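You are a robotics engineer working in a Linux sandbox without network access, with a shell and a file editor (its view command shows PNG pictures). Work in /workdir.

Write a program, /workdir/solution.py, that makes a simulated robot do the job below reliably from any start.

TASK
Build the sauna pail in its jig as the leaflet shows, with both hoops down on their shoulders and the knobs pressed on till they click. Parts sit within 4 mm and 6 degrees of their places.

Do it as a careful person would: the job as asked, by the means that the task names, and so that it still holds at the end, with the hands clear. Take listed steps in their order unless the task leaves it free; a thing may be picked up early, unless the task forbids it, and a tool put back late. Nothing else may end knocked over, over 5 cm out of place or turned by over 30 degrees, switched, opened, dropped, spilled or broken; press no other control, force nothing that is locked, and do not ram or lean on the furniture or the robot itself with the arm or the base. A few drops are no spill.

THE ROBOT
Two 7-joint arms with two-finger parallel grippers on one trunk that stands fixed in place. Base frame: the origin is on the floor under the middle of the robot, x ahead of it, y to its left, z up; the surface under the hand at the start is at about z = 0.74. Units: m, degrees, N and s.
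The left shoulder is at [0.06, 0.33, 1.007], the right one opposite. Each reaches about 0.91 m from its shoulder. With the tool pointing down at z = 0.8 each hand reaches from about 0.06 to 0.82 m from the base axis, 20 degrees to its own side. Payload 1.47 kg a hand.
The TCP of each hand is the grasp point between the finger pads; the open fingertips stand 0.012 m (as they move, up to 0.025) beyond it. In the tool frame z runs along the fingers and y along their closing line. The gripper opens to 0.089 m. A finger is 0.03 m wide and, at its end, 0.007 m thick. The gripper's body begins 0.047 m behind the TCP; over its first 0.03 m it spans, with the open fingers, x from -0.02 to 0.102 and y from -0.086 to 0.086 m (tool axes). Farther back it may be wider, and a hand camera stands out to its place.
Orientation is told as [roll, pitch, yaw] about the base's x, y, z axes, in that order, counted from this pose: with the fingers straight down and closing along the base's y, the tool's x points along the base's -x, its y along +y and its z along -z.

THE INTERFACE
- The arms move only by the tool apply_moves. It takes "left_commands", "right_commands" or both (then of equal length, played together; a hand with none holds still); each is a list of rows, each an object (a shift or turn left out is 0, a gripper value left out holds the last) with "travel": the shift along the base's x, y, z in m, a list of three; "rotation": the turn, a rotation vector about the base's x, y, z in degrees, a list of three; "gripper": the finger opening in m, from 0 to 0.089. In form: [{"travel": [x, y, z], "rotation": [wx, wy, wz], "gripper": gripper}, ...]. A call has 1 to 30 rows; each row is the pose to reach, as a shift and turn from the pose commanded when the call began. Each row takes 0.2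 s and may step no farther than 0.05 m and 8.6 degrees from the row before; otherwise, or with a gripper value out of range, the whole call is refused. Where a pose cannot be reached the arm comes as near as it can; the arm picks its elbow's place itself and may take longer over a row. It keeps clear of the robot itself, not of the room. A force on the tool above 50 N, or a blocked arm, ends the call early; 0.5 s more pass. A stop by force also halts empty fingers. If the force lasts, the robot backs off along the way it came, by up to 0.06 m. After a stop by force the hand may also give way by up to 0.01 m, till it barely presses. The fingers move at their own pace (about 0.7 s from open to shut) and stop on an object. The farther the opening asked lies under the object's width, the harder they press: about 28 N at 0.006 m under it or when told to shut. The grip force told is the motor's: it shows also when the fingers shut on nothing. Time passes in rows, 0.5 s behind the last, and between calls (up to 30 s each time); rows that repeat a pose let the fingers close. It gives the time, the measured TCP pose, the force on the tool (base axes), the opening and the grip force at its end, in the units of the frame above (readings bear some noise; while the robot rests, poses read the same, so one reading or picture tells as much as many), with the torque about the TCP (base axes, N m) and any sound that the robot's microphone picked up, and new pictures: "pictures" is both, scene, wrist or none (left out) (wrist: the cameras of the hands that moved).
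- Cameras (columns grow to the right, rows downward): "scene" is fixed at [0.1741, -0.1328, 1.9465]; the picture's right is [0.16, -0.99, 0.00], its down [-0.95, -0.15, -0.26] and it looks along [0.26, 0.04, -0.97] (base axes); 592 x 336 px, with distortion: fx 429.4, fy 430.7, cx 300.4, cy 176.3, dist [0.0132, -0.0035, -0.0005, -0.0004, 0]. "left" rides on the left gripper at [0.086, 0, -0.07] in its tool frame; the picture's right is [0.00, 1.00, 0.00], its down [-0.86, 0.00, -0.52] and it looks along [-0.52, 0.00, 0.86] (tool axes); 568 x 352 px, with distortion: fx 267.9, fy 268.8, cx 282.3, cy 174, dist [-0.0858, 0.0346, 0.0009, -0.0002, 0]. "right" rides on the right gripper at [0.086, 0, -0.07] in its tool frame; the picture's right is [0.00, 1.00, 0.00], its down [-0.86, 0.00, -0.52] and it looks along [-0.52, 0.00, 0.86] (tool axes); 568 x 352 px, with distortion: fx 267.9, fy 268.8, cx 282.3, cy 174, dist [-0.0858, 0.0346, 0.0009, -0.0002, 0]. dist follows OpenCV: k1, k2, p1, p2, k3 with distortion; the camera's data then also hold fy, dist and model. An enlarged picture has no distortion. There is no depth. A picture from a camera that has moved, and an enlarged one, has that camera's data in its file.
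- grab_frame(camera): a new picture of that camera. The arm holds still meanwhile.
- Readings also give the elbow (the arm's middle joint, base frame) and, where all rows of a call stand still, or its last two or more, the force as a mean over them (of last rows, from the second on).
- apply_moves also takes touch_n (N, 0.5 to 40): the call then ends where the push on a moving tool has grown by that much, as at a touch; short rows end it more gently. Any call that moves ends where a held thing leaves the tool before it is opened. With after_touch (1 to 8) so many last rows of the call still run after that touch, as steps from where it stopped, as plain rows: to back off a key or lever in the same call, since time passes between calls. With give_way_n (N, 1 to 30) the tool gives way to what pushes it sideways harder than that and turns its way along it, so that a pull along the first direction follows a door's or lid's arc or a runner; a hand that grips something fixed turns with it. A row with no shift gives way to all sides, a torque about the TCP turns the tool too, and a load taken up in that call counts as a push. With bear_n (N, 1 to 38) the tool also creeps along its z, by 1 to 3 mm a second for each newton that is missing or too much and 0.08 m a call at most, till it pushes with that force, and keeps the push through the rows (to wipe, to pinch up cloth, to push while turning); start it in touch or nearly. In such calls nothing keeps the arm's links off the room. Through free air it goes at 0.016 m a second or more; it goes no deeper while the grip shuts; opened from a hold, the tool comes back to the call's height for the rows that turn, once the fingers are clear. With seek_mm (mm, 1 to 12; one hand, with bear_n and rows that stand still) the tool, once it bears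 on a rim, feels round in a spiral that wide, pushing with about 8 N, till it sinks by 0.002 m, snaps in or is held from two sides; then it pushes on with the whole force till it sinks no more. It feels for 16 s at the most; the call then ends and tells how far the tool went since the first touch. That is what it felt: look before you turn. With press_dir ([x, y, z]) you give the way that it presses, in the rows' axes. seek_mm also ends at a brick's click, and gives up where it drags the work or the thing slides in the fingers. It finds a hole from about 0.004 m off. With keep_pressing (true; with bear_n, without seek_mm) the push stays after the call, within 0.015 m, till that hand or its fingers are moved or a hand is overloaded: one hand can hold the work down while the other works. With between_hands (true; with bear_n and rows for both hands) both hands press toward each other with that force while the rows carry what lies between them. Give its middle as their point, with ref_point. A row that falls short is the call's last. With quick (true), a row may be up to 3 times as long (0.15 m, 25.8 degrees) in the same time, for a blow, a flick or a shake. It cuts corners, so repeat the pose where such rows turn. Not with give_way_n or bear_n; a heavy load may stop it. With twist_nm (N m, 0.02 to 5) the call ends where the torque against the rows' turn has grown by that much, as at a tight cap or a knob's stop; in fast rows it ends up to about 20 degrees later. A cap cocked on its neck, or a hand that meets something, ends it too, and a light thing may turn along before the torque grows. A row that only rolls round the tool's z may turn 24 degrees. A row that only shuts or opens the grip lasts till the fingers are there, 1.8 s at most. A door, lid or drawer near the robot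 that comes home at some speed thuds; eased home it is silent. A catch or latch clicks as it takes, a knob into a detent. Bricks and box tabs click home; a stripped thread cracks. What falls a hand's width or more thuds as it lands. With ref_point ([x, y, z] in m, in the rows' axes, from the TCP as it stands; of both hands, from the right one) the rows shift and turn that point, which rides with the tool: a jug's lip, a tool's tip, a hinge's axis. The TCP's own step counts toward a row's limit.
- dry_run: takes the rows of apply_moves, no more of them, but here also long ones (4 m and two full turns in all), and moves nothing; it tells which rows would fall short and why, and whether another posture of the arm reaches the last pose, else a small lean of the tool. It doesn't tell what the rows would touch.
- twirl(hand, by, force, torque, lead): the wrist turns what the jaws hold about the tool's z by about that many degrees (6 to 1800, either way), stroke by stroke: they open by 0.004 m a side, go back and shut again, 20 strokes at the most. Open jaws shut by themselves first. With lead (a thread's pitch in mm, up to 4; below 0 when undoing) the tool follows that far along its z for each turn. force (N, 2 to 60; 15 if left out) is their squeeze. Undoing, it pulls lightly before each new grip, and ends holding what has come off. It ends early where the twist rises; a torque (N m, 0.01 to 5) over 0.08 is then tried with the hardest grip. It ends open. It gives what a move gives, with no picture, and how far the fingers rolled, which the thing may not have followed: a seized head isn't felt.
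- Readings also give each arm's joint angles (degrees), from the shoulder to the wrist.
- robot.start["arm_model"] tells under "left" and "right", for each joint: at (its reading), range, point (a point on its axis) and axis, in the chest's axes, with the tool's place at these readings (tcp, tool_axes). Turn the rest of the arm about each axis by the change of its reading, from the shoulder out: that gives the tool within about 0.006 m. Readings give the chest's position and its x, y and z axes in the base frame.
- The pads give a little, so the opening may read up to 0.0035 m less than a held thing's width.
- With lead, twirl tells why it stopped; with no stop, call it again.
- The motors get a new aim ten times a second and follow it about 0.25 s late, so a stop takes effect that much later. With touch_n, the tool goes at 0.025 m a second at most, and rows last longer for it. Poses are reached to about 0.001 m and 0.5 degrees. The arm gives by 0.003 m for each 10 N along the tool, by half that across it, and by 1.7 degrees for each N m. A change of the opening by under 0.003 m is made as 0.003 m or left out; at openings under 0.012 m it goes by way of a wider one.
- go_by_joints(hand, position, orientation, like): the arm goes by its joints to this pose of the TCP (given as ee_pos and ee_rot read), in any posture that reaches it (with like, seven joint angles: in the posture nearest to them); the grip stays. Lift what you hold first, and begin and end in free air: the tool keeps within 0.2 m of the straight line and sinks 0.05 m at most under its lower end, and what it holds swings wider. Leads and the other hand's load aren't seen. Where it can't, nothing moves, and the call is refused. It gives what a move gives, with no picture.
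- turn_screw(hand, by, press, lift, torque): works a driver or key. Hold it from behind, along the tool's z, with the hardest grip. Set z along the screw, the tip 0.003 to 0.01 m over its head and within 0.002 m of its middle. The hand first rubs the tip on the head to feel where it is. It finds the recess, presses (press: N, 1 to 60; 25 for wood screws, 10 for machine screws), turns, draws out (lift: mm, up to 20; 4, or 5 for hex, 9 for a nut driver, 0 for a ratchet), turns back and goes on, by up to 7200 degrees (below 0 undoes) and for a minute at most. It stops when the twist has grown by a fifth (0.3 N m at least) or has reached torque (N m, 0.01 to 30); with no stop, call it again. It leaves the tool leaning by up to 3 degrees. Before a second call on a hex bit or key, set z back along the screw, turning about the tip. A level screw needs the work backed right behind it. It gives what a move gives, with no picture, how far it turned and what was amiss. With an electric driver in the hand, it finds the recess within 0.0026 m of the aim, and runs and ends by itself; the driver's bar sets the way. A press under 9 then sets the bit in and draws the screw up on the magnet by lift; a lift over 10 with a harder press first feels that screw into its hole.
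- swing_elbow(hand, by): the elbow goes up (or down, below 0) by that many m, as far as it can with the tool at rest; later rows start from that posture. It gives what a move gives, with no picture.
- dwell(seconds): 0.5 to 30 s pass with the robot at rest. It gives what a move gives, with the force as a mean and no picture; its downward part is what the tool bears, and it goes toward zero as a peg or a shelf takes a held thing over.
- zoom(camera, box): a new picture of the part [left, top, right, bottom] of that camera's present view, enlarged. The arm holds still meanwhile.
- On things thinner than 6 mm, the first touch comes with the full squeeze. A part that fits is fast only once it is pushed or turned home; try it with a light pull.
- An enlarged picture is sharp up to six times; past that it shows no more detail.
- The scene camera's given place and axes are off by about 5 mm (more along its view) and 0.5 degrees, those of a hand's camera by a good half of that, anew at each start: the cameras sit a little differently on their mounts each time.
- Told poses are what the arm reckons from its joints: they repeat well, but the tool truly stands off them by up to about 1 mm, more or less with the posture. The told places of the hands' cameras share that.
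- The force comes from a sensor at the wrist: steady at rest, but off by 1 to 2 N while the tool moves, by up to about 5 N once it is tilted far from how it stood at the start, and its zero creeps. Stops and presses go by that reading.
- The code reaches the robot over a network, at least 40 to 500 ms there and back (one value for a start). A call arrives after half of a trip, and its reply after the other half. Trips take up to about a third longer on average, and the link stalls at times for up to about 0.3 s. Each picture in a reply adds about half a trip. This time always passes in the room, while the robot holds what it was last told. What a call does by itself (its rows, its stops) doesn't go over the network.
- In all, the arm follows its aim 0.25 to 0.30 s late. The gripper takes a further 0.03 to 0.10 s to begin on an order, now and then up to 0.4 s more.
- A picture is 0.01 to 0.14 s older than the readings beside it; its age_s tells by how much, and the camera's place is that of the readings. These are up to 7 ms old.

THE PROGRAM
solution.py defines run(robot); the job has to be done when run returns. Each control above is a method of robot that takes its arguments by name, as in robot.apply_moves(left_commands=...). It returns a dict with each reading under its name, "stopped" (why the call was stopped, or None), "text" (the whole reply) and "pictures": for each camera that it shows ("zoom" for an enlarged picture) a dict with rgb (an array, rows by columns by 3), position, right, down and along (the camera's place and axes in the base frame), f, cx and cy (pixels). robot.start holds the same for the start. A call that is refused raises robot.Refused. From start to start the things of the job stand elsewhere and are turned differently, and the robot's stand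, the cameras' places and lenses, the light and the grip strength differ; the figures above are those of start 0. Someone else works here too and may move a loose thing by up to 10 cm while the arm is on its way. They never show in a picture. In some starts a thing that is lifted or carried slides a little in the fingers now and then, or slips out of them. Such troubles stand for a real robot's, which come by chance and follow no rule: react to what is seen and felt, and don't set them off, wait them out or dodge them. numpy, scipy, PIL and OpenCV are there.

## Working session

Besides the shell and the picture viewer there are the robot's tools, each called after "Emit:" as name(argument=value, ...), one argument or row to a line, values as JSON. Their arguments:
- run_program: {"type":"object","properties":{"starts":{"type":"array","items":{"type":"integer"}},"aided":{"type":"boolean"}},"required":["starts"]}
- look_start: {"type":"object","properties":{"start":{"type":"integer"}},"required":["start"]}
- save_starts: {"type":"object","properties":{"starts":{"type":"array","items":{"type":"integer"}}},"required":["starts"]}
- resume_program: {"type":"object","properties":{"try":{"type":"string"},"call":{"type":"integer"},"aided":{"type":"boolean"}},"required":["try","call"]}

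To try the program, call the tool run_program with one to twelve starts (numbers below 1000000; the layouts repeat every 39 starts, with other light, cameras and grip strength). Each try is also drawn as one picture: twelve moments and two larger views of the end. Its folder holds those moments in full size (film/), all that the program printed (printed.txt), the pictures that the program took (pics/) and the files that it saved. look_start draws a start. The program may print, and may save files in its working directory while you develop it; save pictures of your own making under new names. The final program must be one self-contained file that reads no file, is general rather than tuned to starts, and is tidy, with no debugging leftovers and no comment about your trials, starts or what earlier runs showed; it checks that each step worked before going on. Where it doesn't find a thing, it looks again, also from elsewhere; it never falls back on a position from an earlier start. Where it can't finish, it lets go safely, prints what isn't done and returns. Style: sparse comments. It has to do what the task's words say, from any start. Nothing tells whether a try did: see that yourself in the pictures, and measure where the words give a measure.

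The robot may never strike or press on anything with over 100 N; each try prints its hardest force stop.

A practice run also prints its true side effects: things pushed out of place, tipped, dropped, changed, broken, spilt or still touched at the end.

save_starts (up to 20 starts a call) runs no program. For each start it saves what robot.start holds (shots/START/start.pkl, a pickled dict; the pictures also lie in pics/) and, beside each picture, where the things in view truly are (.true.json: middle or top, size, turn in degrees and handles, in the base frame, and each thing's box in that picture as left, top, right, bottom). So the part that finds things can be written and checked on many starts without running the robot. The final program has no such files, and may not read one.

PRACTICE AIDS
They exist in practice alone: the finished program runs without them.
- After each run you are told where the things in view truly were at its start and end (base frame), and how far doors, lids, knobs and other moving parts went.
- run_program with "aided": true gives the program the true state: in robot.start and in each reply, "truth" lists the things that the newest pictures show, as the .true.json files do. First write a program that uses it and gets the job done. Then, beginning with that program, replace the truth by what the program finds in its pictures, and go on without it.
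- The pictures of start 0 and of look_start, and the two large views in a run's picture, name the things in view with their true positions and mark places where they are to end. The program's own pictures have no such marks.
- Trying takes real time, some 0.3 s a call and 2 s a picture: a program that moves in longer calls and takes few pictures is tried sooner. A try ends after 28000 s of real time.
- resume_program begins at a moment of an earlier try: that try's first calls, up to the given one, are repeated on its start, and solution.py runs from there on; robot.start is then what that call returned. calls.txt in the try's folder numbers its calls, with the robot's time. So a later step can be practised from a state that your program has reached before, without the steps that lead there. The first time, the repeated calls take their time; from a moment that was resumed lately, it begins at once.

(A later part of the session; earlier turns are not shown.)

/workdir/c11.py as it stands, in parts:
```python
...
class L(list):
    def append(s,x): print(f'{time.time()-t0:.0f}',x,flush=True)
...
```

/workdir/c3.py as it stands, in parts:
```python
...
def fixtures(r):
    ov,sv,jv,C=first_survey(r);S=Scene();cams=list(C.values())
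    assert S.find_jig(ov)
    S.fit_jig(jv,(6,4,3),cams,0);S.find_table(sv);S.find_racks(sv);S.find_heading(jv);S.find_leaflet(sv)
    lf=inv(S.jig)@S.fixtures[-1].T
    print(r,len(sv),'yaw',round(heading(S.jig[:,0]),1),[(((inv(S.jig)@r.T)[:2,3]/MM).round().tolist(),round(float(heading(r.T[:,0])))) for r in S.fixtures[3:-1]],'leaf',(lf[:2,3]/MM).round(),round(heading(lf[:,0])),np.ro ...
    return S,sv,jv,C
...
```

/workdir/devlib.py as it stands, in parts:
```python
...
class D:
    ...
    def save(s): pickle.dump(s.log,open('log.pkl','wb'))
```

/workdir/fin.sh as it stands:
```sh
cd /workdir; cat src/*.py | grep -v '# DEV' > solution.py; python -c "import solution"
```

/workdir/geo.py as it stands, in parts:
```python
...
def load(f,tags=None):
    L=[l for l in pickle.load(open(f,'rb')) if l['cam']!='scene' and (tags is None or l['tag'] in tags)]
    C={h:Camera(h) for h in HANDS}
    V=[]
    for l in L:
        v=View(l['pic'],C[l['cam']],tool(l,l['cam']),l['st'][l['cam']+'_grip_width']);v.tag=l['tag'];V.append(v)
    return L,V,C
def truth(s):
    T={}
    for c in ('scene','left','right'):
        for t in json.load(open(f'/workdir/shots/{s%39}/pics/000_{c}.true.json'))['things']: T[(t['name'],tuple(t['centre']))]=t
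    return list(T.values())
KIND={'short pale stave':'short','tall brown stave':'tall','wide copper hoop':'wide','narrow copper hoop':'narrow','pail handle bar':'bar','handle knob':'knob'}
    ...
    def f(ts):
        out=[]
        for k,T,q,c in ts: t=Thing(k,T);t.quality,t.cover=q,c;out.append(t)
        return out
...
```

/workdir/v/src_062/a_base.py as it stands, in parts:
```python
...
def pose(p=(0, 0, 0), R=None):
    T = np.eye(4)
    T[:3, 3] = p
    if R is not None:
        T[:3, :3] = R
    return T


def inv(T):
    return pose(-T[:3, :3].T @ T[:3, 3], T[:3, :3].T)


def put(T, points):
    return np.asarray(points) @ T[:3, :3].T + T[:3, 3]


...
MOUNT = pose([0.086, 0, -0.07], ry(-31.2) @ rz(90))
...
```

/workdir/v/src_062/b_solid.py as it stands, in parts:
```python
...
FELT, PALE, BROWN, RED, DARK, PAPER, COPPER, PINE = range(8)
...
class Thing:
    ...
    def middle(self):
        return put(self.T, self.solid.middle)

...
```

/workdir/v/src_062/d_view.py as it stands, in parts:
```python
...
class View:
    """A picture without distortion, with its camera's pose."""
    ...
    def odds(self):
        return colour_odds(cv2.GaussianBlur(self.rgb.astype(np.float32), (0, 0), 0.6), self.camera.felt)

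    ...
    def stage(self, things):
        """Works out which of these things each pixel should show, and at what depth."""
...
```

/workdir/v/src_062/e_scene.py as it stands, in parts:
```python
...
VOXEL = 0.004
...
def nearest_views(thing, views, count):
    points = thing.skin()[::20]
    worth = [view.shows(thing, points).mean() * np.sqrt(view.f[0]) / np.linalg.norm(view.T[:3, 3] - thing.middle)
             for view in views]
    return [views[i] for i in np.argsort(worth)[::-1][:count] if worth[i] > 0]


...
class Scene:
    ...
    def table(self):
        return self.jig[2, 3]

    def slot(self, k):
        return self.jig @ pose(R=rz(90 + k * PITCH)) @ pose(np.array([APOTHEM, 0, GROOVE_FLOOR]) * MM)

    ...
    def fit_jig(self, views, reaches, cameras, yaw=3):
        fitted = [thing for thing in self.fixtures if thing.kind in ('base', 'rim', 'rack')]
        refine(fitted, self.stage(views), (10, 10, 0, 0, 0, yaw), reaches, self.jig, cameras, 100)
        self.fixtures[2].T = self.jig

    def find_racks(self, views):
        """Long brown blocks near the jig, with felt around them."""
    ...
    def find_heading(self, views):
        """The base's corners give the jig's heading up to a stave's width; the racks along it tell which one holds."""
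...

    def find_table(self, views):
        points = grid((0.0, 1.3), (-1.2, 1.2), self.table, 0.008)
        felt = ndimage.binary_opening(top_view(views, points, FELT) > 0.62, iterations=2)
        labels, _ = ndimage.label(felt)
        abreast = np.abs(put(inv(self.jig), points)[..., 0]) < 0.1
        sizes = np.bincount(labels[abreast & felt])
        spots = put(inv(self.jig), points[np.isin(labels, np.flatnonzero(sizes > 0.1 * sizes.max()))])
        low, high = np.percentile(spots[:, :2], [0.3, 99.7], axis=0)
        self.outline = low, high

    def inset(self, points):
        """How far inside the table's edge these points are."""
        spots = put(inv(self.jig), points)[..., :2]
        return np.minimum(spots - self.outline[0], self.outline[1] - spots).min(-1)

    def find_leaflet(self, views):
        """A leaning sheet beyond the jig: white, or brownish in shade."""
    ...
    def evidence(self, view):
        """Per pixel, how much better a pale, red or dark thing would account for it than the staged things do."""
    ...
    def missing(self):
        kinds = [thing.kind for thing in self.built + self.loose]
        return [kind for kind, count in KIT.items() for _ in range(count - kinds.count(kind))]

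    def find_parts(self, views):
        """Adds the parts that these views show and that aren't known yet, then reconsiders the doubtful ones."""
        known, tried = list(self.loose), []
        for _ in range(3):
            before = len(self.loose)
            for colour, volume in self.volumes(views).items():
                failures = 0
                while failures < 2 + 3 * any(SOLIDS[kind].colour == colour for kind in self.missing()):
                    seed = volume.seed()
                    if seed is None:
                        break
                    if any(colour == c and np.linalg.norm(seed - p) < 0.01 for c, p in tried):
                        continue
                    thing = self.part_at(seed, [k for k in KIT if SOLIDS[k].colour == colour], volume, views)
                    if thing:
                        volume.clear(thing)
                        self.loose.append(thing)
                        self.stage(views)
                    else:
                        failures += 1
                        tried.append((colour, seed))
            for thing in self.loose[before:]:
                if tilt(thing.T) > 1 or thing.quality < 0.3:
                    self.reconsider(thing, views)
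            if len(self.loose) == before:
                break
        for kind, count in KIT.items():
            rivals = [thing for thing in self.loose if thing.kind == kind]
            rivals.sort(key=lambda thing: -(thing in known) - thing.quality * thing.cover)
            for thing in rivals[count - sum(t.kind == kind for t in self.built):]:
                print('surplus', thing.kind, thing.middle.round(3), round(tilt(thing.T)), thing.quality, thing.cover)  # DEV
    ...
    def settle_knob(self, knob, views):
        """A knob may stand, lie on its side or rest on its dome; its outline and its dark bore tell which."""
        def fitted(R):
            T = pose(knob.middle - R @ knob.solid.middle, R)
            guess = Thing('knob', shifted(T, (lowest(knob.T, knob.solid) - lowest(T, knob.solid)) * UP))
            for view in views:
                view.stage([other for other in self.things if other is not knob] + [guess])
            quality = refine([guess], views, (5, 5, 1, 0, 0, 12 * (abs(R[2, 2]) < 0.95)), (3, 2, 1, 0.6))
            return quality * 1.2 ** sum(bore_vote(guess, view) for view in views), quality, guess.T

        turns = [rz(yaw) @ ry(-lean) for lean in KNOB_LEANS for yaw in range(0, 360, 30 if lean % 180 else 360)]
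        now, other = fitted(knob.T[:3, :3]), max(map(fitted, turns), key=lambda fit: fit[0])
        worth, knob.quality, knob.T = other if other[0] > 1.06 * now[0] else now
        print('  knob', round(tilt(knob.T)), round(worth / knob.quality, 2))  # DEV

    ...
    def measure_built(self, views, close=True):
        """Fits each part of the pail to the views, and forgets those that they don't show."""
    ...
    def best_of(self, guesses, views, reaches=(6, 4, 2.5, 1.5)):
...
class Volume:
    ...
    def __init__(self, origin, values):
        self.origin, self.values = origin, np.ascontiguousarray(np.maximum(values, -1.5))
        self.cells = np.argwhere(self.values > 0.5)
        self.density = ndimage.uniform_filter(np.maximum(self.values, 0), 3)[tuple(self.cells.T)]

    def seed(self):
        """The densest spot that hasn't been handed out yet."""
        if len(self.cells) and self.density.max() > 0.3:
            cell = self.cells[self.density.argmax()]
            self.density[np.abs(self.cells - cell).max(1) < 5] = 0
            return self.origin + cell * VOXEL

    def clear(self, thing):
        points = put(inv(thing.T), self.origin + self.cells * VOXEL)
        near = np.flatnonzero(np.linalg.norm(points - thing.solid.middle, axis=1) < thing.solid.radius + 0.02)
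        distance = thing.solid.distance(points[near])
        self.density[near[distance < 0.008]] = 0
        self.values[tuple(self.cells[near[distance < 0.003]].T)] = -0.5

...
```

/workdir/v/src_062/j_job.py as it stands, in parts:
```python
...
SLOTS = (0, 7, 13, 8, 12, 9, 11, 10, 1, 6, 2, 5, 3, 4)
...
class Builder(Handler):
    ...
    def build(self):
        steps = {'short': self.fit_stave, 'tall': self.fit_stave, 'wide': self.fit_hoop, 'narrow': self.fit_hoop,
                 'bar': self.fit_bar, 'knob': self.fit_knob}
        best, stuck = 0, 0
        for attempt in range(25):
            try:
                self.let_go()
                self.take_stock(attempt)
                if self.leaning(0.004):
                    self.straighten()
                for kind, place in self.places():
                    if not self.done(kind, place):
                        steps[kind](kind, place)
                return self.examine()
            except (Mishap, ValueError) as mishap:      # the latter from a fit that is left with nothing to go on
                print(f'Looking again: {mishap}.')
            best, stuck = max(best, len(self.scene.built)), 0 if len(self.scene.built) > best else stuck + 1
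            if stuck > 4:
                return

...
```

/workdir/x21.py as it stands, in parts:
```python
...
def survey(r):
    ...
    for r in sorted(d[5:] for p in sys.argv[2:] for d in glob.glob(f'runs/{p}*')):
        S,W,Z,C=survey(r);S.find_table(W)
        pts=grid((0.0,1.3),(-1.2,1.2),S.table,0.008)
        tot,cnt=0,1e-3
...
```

View /tmp/s.png

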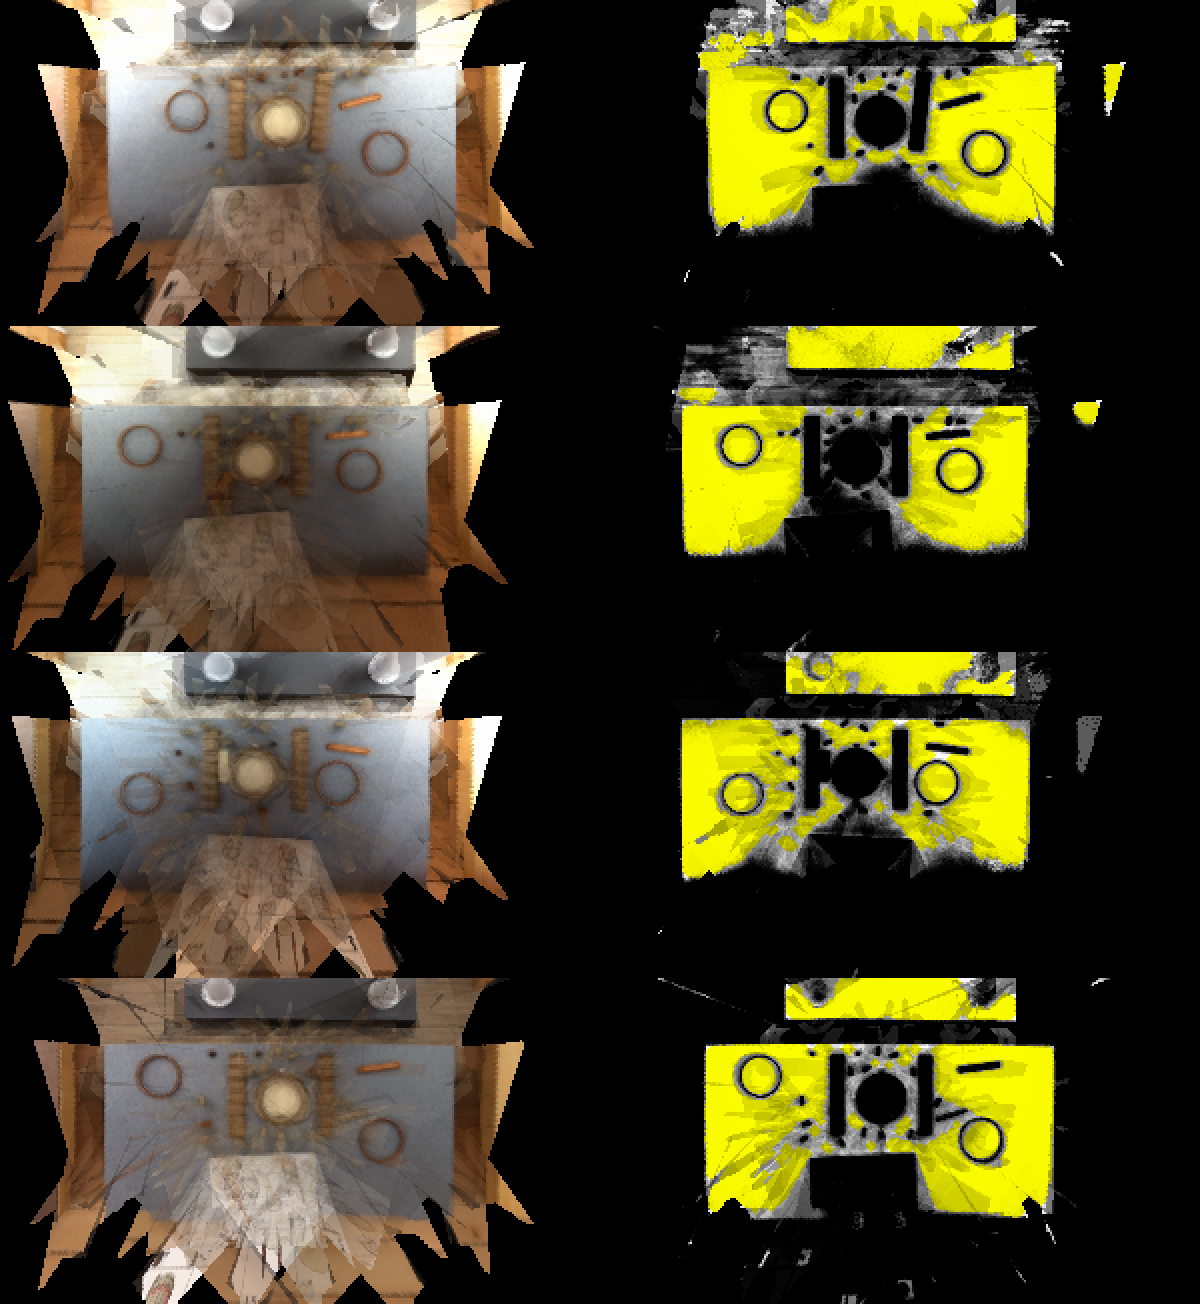

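```bash
cd /workdir && cat > /tmp/e.py <<'EOF'
p='src/e_scene.py';s=open(p).read()
s=s.replace('''    def find_table(self, views):
''','''    def find_table(self, views):
        """Patches of sunlit floor pass for felt, so the near edge is where the felt stops spanning the table."""
''')
s=s.replace('''        low, high = np.percentile(spots[:, :2], [0.3, 99.7], axis=0)
''','''        xs = np.arange(-0.12, -0.7, -0.002)
        spans = (np.abs(spots[:, :1] - xs) < 0.008).sum(0)
        edge = xs[np.argmax(spans < 0.4 * np.maximum.accumulate(spans))]
        low, high = np.percentile(spots[spots[:, 0] > edge, :2], [0.3, 99.7], axis=0)
''')
s=s.replace('''        worth, knob.quality, knob.T = other if''','''        _, knob.quality, knob.T = other if''').replace(", round(worth / knob.quality, 2))  # DEV",")  # DEV")
open(p,'w').write(s)
p='src/j_job.py';s=open(p).read()
s=s.replace("for attempt in range(25):","for attempt in range(40):")
open(p,'w').write(s)
p='x21.py';s=open(p).read()
s=s.replace("        S,W,Z,C=survey(r);S.find_table(W)\n","        try: S,W,Z,C=survey(r);assert len(W)>=14 and len(Z)>=8;S.find_table(W)\n        except Exception as e: continue\n")
open(p,'w').write(s)
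EOF
python /tmp/e.py; (OMP_NUM_THREADS=1 python x21.py /tmp/t1.pkl 06 05 > /tmp/o1.txt &  OMP_NUM_THREADS=1 python x21.py /tmp/t2.pkl 04 03 > /tmp/o2.txt; wait); grep "start41[17]" /tmp/o1.txt; python - <<'EOF'
import pickle,numpy as np
D={**pickle.load(open('/tmp/t1.pkl','rb')),**pickle.load(open('/tmp/t2.pkl','rb'))}
O=np.array([np.r_[d['outline']] for d in D.values()]);print(len(O));print(np.percentile(O,[0,5,50,95,100],axis=0).round(3))
for r,o in zip(D,O):
    if abs(o[0]+0.21)>0.012 or abs(o[1]+0.69)>0.025 or abs(o[3]-0.69)>0.025: print(r,o.round(3))
EOF
```

```text
064_start411 [ 0.264 -0.768] [0.888 0.616] rel [-0.216 -0.688] [0.408 0.696]
064_start417 [ 0.32  -0.872] [0.896 0.504] rel [-0.209 -0.694] [0.367 0.682]
111
[[-0.223 -0.703  0.353  0.674]
 [-0.219 -0.699  0.4    0.679]
 [-0.211 -0.691  0.46   0.69 ]
 [-0.204 -0.68   0.47   0.699]
 [-0.188 -0.673  0.475  0.702]]
056_start380 [-0.223 -0.698  0.433  0.702]
058_start380 [-0.223 -0.698  0.433  0.702]
030_start272 [-0.188 -0.69   0.46   0.686]
```

```bash
cd /workdir && cat > x22.py <<'EOF'
from x21 import *
r='064_start417'
S,W,Z,C=survey(r);cams=list(C.values())
S.fit_jig(Z,(6,4,3),cams,0);S.find_table(W);S.find_racks(W);S.find_heading(Z);S.fit_jig(Z+W,(3,2,1.5),cams);S.fit_jig(Z+W,(1.5,1),cams);S.find_leaflet(W)
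fs=sorted(glob.glob(f'runs/{r}/pics/*.json'),key=lambda f:int(re.match(r'\d+',os.path.basename(f)).group()))[3:]
calls=[l.split()[-1] for l in open(f'runs/{r}/calls.txt') if l[0].isdigit()]
idx=[j for j,c in enumerate(calls) if c in('grab_frame','zoom')]
sv=[n for n,j in enumerate(idx) if calls[j]=='grab_frame' and calls[j-2]=='go_by_joints' and j+3<len(calls) and calls[j+3]!='grab_frame' or calls[j]=='grab_frame' and calls[j+1]=='go_by_joints']
groups=[g for g in np.split(sv,np.flatnonzero(np.diff(sv)>1)+1) if len(g)>=12]
print([(idx[g[0]],len(g)) for g in groups])
def view(f):
    p=json.load(open(f));p['rgb']=np.array(Image.open(f[:-4]+'png').convert('RGB'));h=f.split('_')[-1][:-5]
    told=pose(p['position'],Rotation.from_matrix(np.array([p['right'],p['down'],p['along']]).T).as_matrix())
    return View(p,C[h],told@inv(MOUNT),0.089)
g=[g for g in groups if idx[g[0]]<1280][-1]
V=[view(fs[n]) for n in g]
new=S.outline
for name,o in (('old',(np.array([-0.273,-0.694]),new[1])),('new',new)):
    S.outline=o;S.loose=[];S.built=[Thing('short' if k%7 else 'tall',S.slot(k)) for k in SLOTS]
    S.measure_built(V[:16],close=False)
    S.find_parts(V[:16]);print(name,len(S.built),S.missing(),[(t.kind,t.middle.round(3),round(t.quality,2),round(t.cover,2)) for t in S.loose])
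    if S.missing() and len(V)>20: S.find_parts(V);print(name,S.missing())
h=Thing('narrow',pose([0.475,-0.639,0.74]));near=S.stage(nearest_views(h,V,6))
for v in near: v.gains=S.evidence(v)
b=S.best_of([h],near);print(b.middle,b.quality,b.cover)
out=Image.new('RGB',(568*2,352*2))
for i,v in enumerate(near[:2]):
    out.paste(Image.fromarray(v.rgb),(568*i,0));out.paste(Image.fromarray(np.dstack([v.odds[RED],v.odds[BROWN],v.odds[FELT]])),(568*i,352))
out.save('/tmp/s.png')
EOF
python x22.py 2>&1 | cut -c1-600
```

```text
[(178, 34), (331, 17), (393, 16), (474, 17), (560, 17), (645, 17), (852, 66), (1283, 16), (1378, 17)]
dropping short 0.06757266522499453 -5.07379132267163
dropping short 0.052921178241710505 -4.567147589510199
dropping short 0.026521642188431373 -4.644101155521331
surplus short [ 0.675 -0.139  0.803] 0 0.4523673504151598 1.9981211346206922
old 11 ['narrow'] [('short', array([0.373, 0.195, 0.802]), 0.42, 2.49), ('bar', array([0.431, 0.188, 0.747]), 0.64, 3.03), ('knob', array([ 0.426, -0.481,  0.749]), 0.61, 1.62), ('knob', array([ 0.462, -0.296,  0.749]), 0.3, 2.34), ('short', array([0.349, 0.14 , 0.749]), 0.49, 3.01), ('short', array([ 0.528, -0.299,  0.802]), 0.48, 2.45), ('wide', array([0.577, 0.233, 0.748]), 0.3, 2.77)]
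surplus short [ 0.675 -0.139  0.802] 0 0.562632858653961 2.5563588755209032
surplus short [ 0.294 -0.214  0.728] 88 0.17087263031215422 2.7011234694057458
old ['narrow']
dropping short 0.06757266522499453 -5.07379132267163
dropping short 0.052921178241710505 -4.567147589510199
dropping short 0.026521642188431373 -4.644101155521331
surplus short [ 0.675 -0.139  0.803] 0 0.45250289705679575 1.9982186977987024
new 11 ['narrow'] [('short', array([0.373, 0.195, 0.802]), 0.42, 2.32), ('short', array([ 0.528, -0.299,  0.802]), 0.48, 2.45), ('bar', array([0.431, 0.188, 0.747]), 0.64, 3.03), ('knob', array([ 0.426, -0.481,  0.749]), 0.6, 1.64), ('knob', array([ 0.462, -0.296,  0.749]), 0.32, 2.45), ('short', array([0.349, 0.14 , 0.749]), 0.49, 2.34), ('wide', array([0.576, 0.233, 0.748]), 0.3, 2.77)]
surplus short [ 0.675 -0.139  0.802] 0 0.562780951385153 2.556415163788485
new ['narrow']
[ 0.47507646 -0.63942405  0.74835549] 0.3424263397290716 2.7577683734034735
```

View /tmp/s.png

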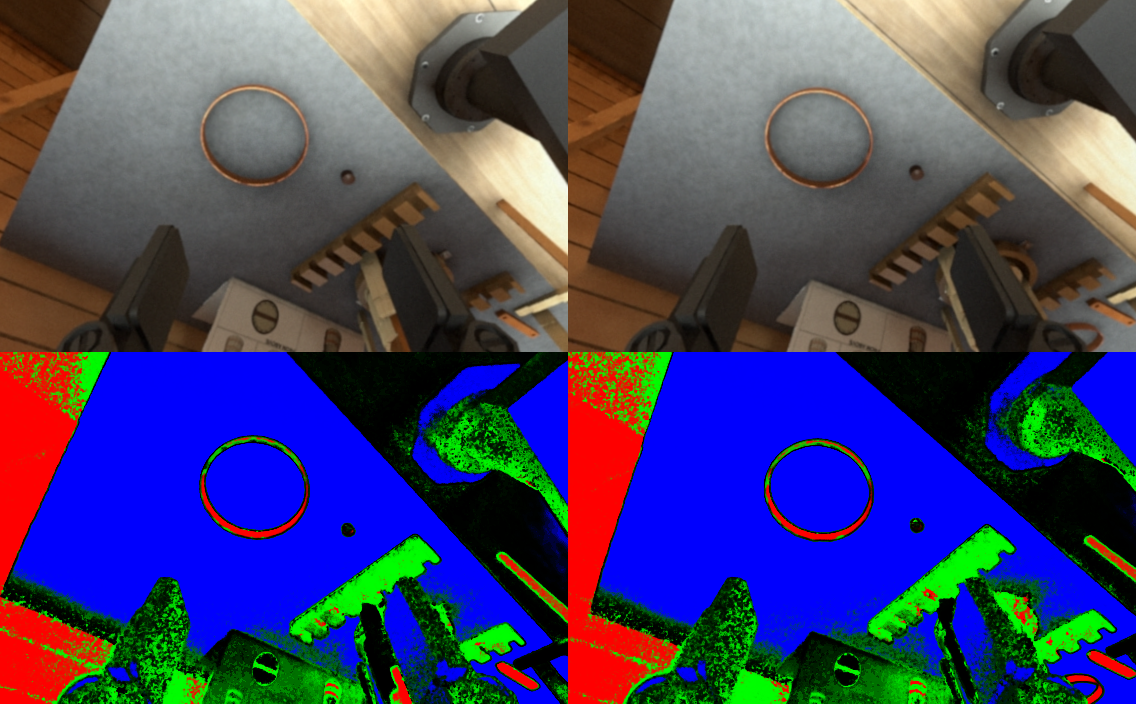

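```bash
cd /workdir && python - <<'EOF'
s=open('x22.py').read()
a=s.index("for name,o in")
s=s[:a]+'''op=S.part_at
def part_at(seed,kinds,volume,views):
    t=op(seed,kinds,volume,views)
    c=np.rint((seed-volume.origin)/VOXEL).astype(int)
    if 'narrow' in kinds: print(seed.round(3),'inset',S.inset(seed).round(3),'leaf',put(inv(S.fixtures[-1].T),seed).round(3),np.maximum(volume.values[tuple(slice(max(i-1,0),i+2) for i in c)],0).mean().round(2),t and t.kind)
    return t
S.part_at=part_at
S.loose=[];S.built=[Thing('short' if k%7 else 'tall',S.slot(k)) for k in SLOTS[:10]]
S.measure_built(V[:16],close=False)
S.find_parts(V[:16]);print(S.missing())
'''
open('x23.py','w').write(s)
EOF
python x23.py | cut -c1-200
```

```text
[(178, 34), (331, 17), (393, 16), (474, 17), (560, 17), (645, 17), (852, 66), (1283, 16), (1378, 17)]
[0.438 0.111 0.742] inset 0.125 leaf [-0.28   0.401  0.002] 2.71 bar
[0.434 0.151 0.762] inset 0.121 leaf [-0.281  0.441  0.022] 2.68 None
[0.438 0.127 0.762] inset 0.125 leaf [-0.279  0.417  0.022] 2.67 None
[0.43  0.199 0.762] inset 0.117 leaf [-0.281  0.489  0.022] 2.65 None
[0.434 0.171 0.762] inset 0.121 leaf [-0.279  0.461  0.022] 2.63 None
[0.43  0.219 0.762] inset 0.117 leaf [-0.279  0.509  0.022] 2.61 None
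[ 0.546 -0.193  0.798] inset 0.234 leaf [-0.198  0.089  0.058] 2.44 None
[ 0.554 -0.189  0.778] inset 0.242 leaf [-0.19   0.092  0.038] 2.41 None
[ 0.542 -0.165  0.786] inset 0.23 leaf [-0.2    0.117  0.046] 2.41 None
[ 0.53  -0.193  0.778] inset 0.218 leaf [-0.214  0.09   0.038] 2.37 None
[ 0.566 -0.185  0.798] inset 0.254 leaf [-0.178  0.095  0.058] 2.32 None
['wide', 'narrow']
```

```bash
cd /workdir && cat > /tmp/e.py <<'EOF'
p='src/e_scene.py';s=open(p).read()
s=s.replace("while failures < 2 + 3 * any(","while failures < 2 + 6 * any(")
s=s.replace('''                        tried.append((colour, seed))
''','''                        tried.append((colour, seed))
                        volume.doubt(seed)
''')
s=s.replace('''    def clear(self, thing):
        points''','''    def doubt(self, seed):
        """Puts off the spots round a seed that came to nothing."""
        self.density[np.linalg.norm(self.origin + self.cells * VOXEL - seed, axis=1) < 0.06] *= 0.75

    def clear(self, thing):
        points''')
open(p,'w').write(s)
EOF
python /tmp/e.py; python x23.py | cut -c1-200
cat > x24.py <<'EOF'
from x21 import *
import io,contextlib
for r in sorted(d[5:] for p in sys.argv[1:] for d in glob.glob(f'runs/{p}*')):
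    t0=time.time();S,W,Z,C=survey(r);cams=list(C.values())
    with contextlib.redirect_stdout(io.StringIO()) as o:
        S.fit_jig(Z,(6,4,3),cams,0);S.find_table(W);S.find_racks(W);S.find_heading(Z);S.fit_jig(Z+W,(3,2,1.5),cams);S.fit_jig(Z+W,(1.5,1),cams);S.find_leaflet(W);S.find_parts(W)
    T=[t for t in truth(int(r.split('start')[1])) if t['name'] in KIND]
    err=[min([np.linalg.norm(x.middle[:2]-t['centre'][:2]) for x in S.loose if x.kind==KIND[t['name']]]+[9]) for t in T]
    print(r,S.missing(),o.getvalue().count('surplus'),len(T),np.sort(err)[-2:].round(3),round(time.time()-t0),flush=True)
EOF
(OMP_NUM_THREADS=1 OPENBLAS_NUM_THREADS=1 timeout 400 python x24.py 064 063 > /tmp/o1.txt 2>&1 &  OMP_NUM_THREADS=1 OPENBLAS_NUM_THREADS=1 timeout 400 python x24.py 062 059 > /tmp/o2.txt 2>&1; wait); cat /tmp/o1.txt /tmp/o2.txt
```

```text
[(178, 34), (331, 17), (393, 16), (474, 17), (560, 17), (645, 17), (852, 66), (1283, 16), (1378, 17)]
[0.438 0.111 0.742] inset 0.125 leaf [-0.28   0.401  0.002] 2.71 bar
[0.434 0.151 0.762] inset 0.121 leaf [-0.281  0.441  0.022] 2.68 None
[0.43  0.215 0.762] inset 0.117 leaf [-0.279  0.505  0.022] 2.63 None
[ 0.546 -0.193  0.798] inset 0.234 leaf [-0.198  0.089  0.058] 2.44 None
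[0.658 0.251 0.75 ] inset 0.247 leaf [-0.049  0.522  0.01 ] 2.32 wide
[0.438 0.127 0.762] inset 0.125 leaf [-0.279  0.417  0.022] 2.67 None
[ 0.546 -0.133  0.782] inset 0.234 leaf [-0.193  0.149  0.042] 1.9 None
[0.43  0.235 0.762] inset 0.117 leaf [-0.277  0.525  0.022] 2.45 None
[ 0.554 -0.193  0.778] inset 0.242 leaf [-0.19   0.088  0.038] 2.4 None
[ 0.542 -0.681  0.75 ] inset 0.191 leaf [-0.244 -0.397  0.01 ] 1.76 narrow
[ 0.542 -0.165  0.786] inset 0.23 leaf [-0.2    0.117  0.046] 2.41 None
[ 0.546 -0.237  0.782] inset 0.234 leaf [-0.202  0.045  0.042] 2.28 None
[]
063_start404 [] 0 16 [0.002 0.002] 20
063_start405 [] 0 16 [0.001 0.001] 20
063_start406 ['short'] 0 16 [0.03  0.058] 33
063_start407 [] 0 16 [0.001 0.002] 21
063_start408 [] 0 16 [0.001 0.001] 25
063_start409 [] 0 16 [0.002 0.002] 21
063_start410 [] 0 16 [0.001 0.002] 20
064_start411 [] 0 16 [0.001 0.001] 20
064_start412 [] 0 16 [0.001 0.001] 19
064_start413 [] 0 16 [0.002 0.002] 21
064_start414 [] 0 16 [0.002 0.004] 21
064_start415 [] 0 16 [0.001 0.001] 21
064_start416 [] 0 16 [0.002 0.003] 22
064_start417 [] 0 16 [0.002 0.002] 33
059_start390 [] 0 16 [0.001 0.001] 21
059_start391 [] 0 16 [0.001 0.002] 25
059_start392 [] 0 16 [0.002 0.002] 20
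059_start393 [] 0 16 [0.001 0.001] 20
059_start394 [] 0 16 [0.001 0.001] 19
059_start395 [] 0 16 [0.002 0.002] 23
059_start396 [] 0 16 [0.002 0.002] 21
062_start397 [] 0 16 [0.001 0.001] 20
062_start398 [] 0 16 [0.001 0.002] 19
062_start399 [] 0 16 [0.002 0.002] 19
062_start400 [] 0 16 [0.002 0.003] 24
062_start401 [] 0 16 [0.001 0.001] 21
062_start402 [] 0 16 [0.001 0.001] 23
062_start403 ['short'] 0 16 [0.002 0.152] 22
```

```bash
cd /workdir && cat > /tmp/e.py <<'EOF'
p='src/e_scene.py';s=open(p).read()
s=s.replace("while failures < 2 + 6 * any(","while failures < 2 + 8 * any(")
s=s.replace('''        self.density[np.linalg.norm(self.origin + self.cells * VOXEL - seed, axis=1) < 0.06] *= 0.75
''','''        self.density[np.linalg.norm(self.origin + self.cells * VOXEL - seed, axis=1) < 0.07] *= 0.5
''')
s=s.replace("3)[tuple(self.cells.T)]\n","3)[tuple(self.cells.T)] - 0.3\n").replace("self.density.max() > 0.3:","self.density.max() > 0:")
open(p,'w').write(s)
EOF
python /tmp/e.py; diff src/e_scene.py v/src_062/e_scene.py
export OMP_NUM_THREADS=1 OPENBLAS_NUM_THREADS=1
( (python x23.py | cut -c1-200; python x24.py 064_start417 064_start411 063_start408 ) > /tmp/o1.txt 2>&1 &  timeout 400 python x24.py 062_start40 063_start406 > /tmp/o2.txt 2>&1; wait); cat /tmp/o1.txt /tmp/o2.txt; sh fin.sh; awk 'length>120' solution.py | wc -l; cp solution.py v/final_065.py; cp -r src v/src_065
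```

```text
165d164
<         """Patches of sunlit floor pass for felt, so the near edge is where the felt stops spanning the table."""
172,175c171
<         xs = np.arange(-0.12, -0.7, -0.002)
<         spans = (np.abs(spots[:, :1] - xs) < 0.008).sum(0)
<         edge = xs[np.argmax(spans < 0.4 * np.maximum.accumulate(spans))]
<         low, high = np.percentile(spots[spots[:, 0] > edge, :2], [0.3, 99.7], axis=0)
---
>         low, high = np.percentile(spots[:, :2], [0.3, 99.7], axis=0)
269c265
<                 while failures < 2 + 8 * any(SOLIDS[kind].colour == colour for kind in self.missing()):
---
>                 while failures < 2 + 3 * any(SOLIDS[kind].colour == colour for kind in self.missing()):
283d278
<                         volume.doubt(seed)
347,348c342,343
<         _, knob.quality, knob.T = other if other[0] > 1.06 * now[0] else now
<         print('  knob', round(tilt(knob.T)))  # DEV
---
>         worth, knob.quality, knob.T = other if other[0] > 1.06 * now[0] else now
>         print('  knob', round(tilt(knob.T)), round(worth / knob.quality, 2))  # DEV
472c467
<         self.density = ndimage.uniform_filter(np.maximum(self.values, 0), 3)[tuple(self.cells.T)] - 0.3
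---
>         self.density = ndimage.uniform_filter(np.maximum(self.values, 0), 3)[tuple(self.cells.T)]
476c471
<         if len(self.cells) and self.density.max() > 0:
---
>         if len(self.cells) and self.density.max() > 0.3:
480,483d474
< 
<     def doubt(self, seed):
<         """Puts off the spots round a seed that came to nothing."""
<         self.density[np.linalg.norm(self.origin + self.cells * VOXEL - seed, axis=1) < 0.07] *= 0.5
[(178, 34), (331, 17), (393, 16), (474, 17), (560, 17), (645, 17), (852, 66), (1283, 16), (1378, 17)]
[0.438 0.111 0.742] inset 0.125 leaf [-0.28   0.401  0.002] 2.71 bar
[0.434 0.151 0.762] inset 0.121 leaf [-0.281  0.441  0.022] 2.68 None
[0.43  0.223 0.762] inset 0.117 leaf [-0.278  0.513  0.022] 2.58 None
[ 0.546 -0.193  0.798] inset 0.234 leaf [-0.198  0.089  0.058] 2.44 None
[0.658 0.251 0.75 ] inset 0.247 leaf [-0.049  0.522  0.01 ] 2.32 wide
[ 0.542 -0.681  0.75 ] inset 0.191 leaf [-0.244 -0.397  0.01 ] 1.76 narrow
[ 0.554 -0.189  0.778] inset 0.242 leaf [-0.19   0.092  0.038] 2.41 None
[ 0.57  -0.165  0.842] inset 0.258 leaf [-0.172  0.115  0.102] 1.71 None
[]
063_start408 [] 0 16 [0.001 0.001] 25
064_start411 [] 0 16 [0.001 0.001] 19
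064_start417 [] 0 16 [0.002 0.002] 31
062_start400 [] 0 16 [0.002 0.003] 22
062_start401 [] 0 16 [0.001 0.001] 21
062_start402 [] 0 16 [0.001 0.001] 23
062_start403 ['short'] 0 16 [0.001 0.152] 22
063_start406 ['short'] 0 16 [0.03  0.058] 32
0
```

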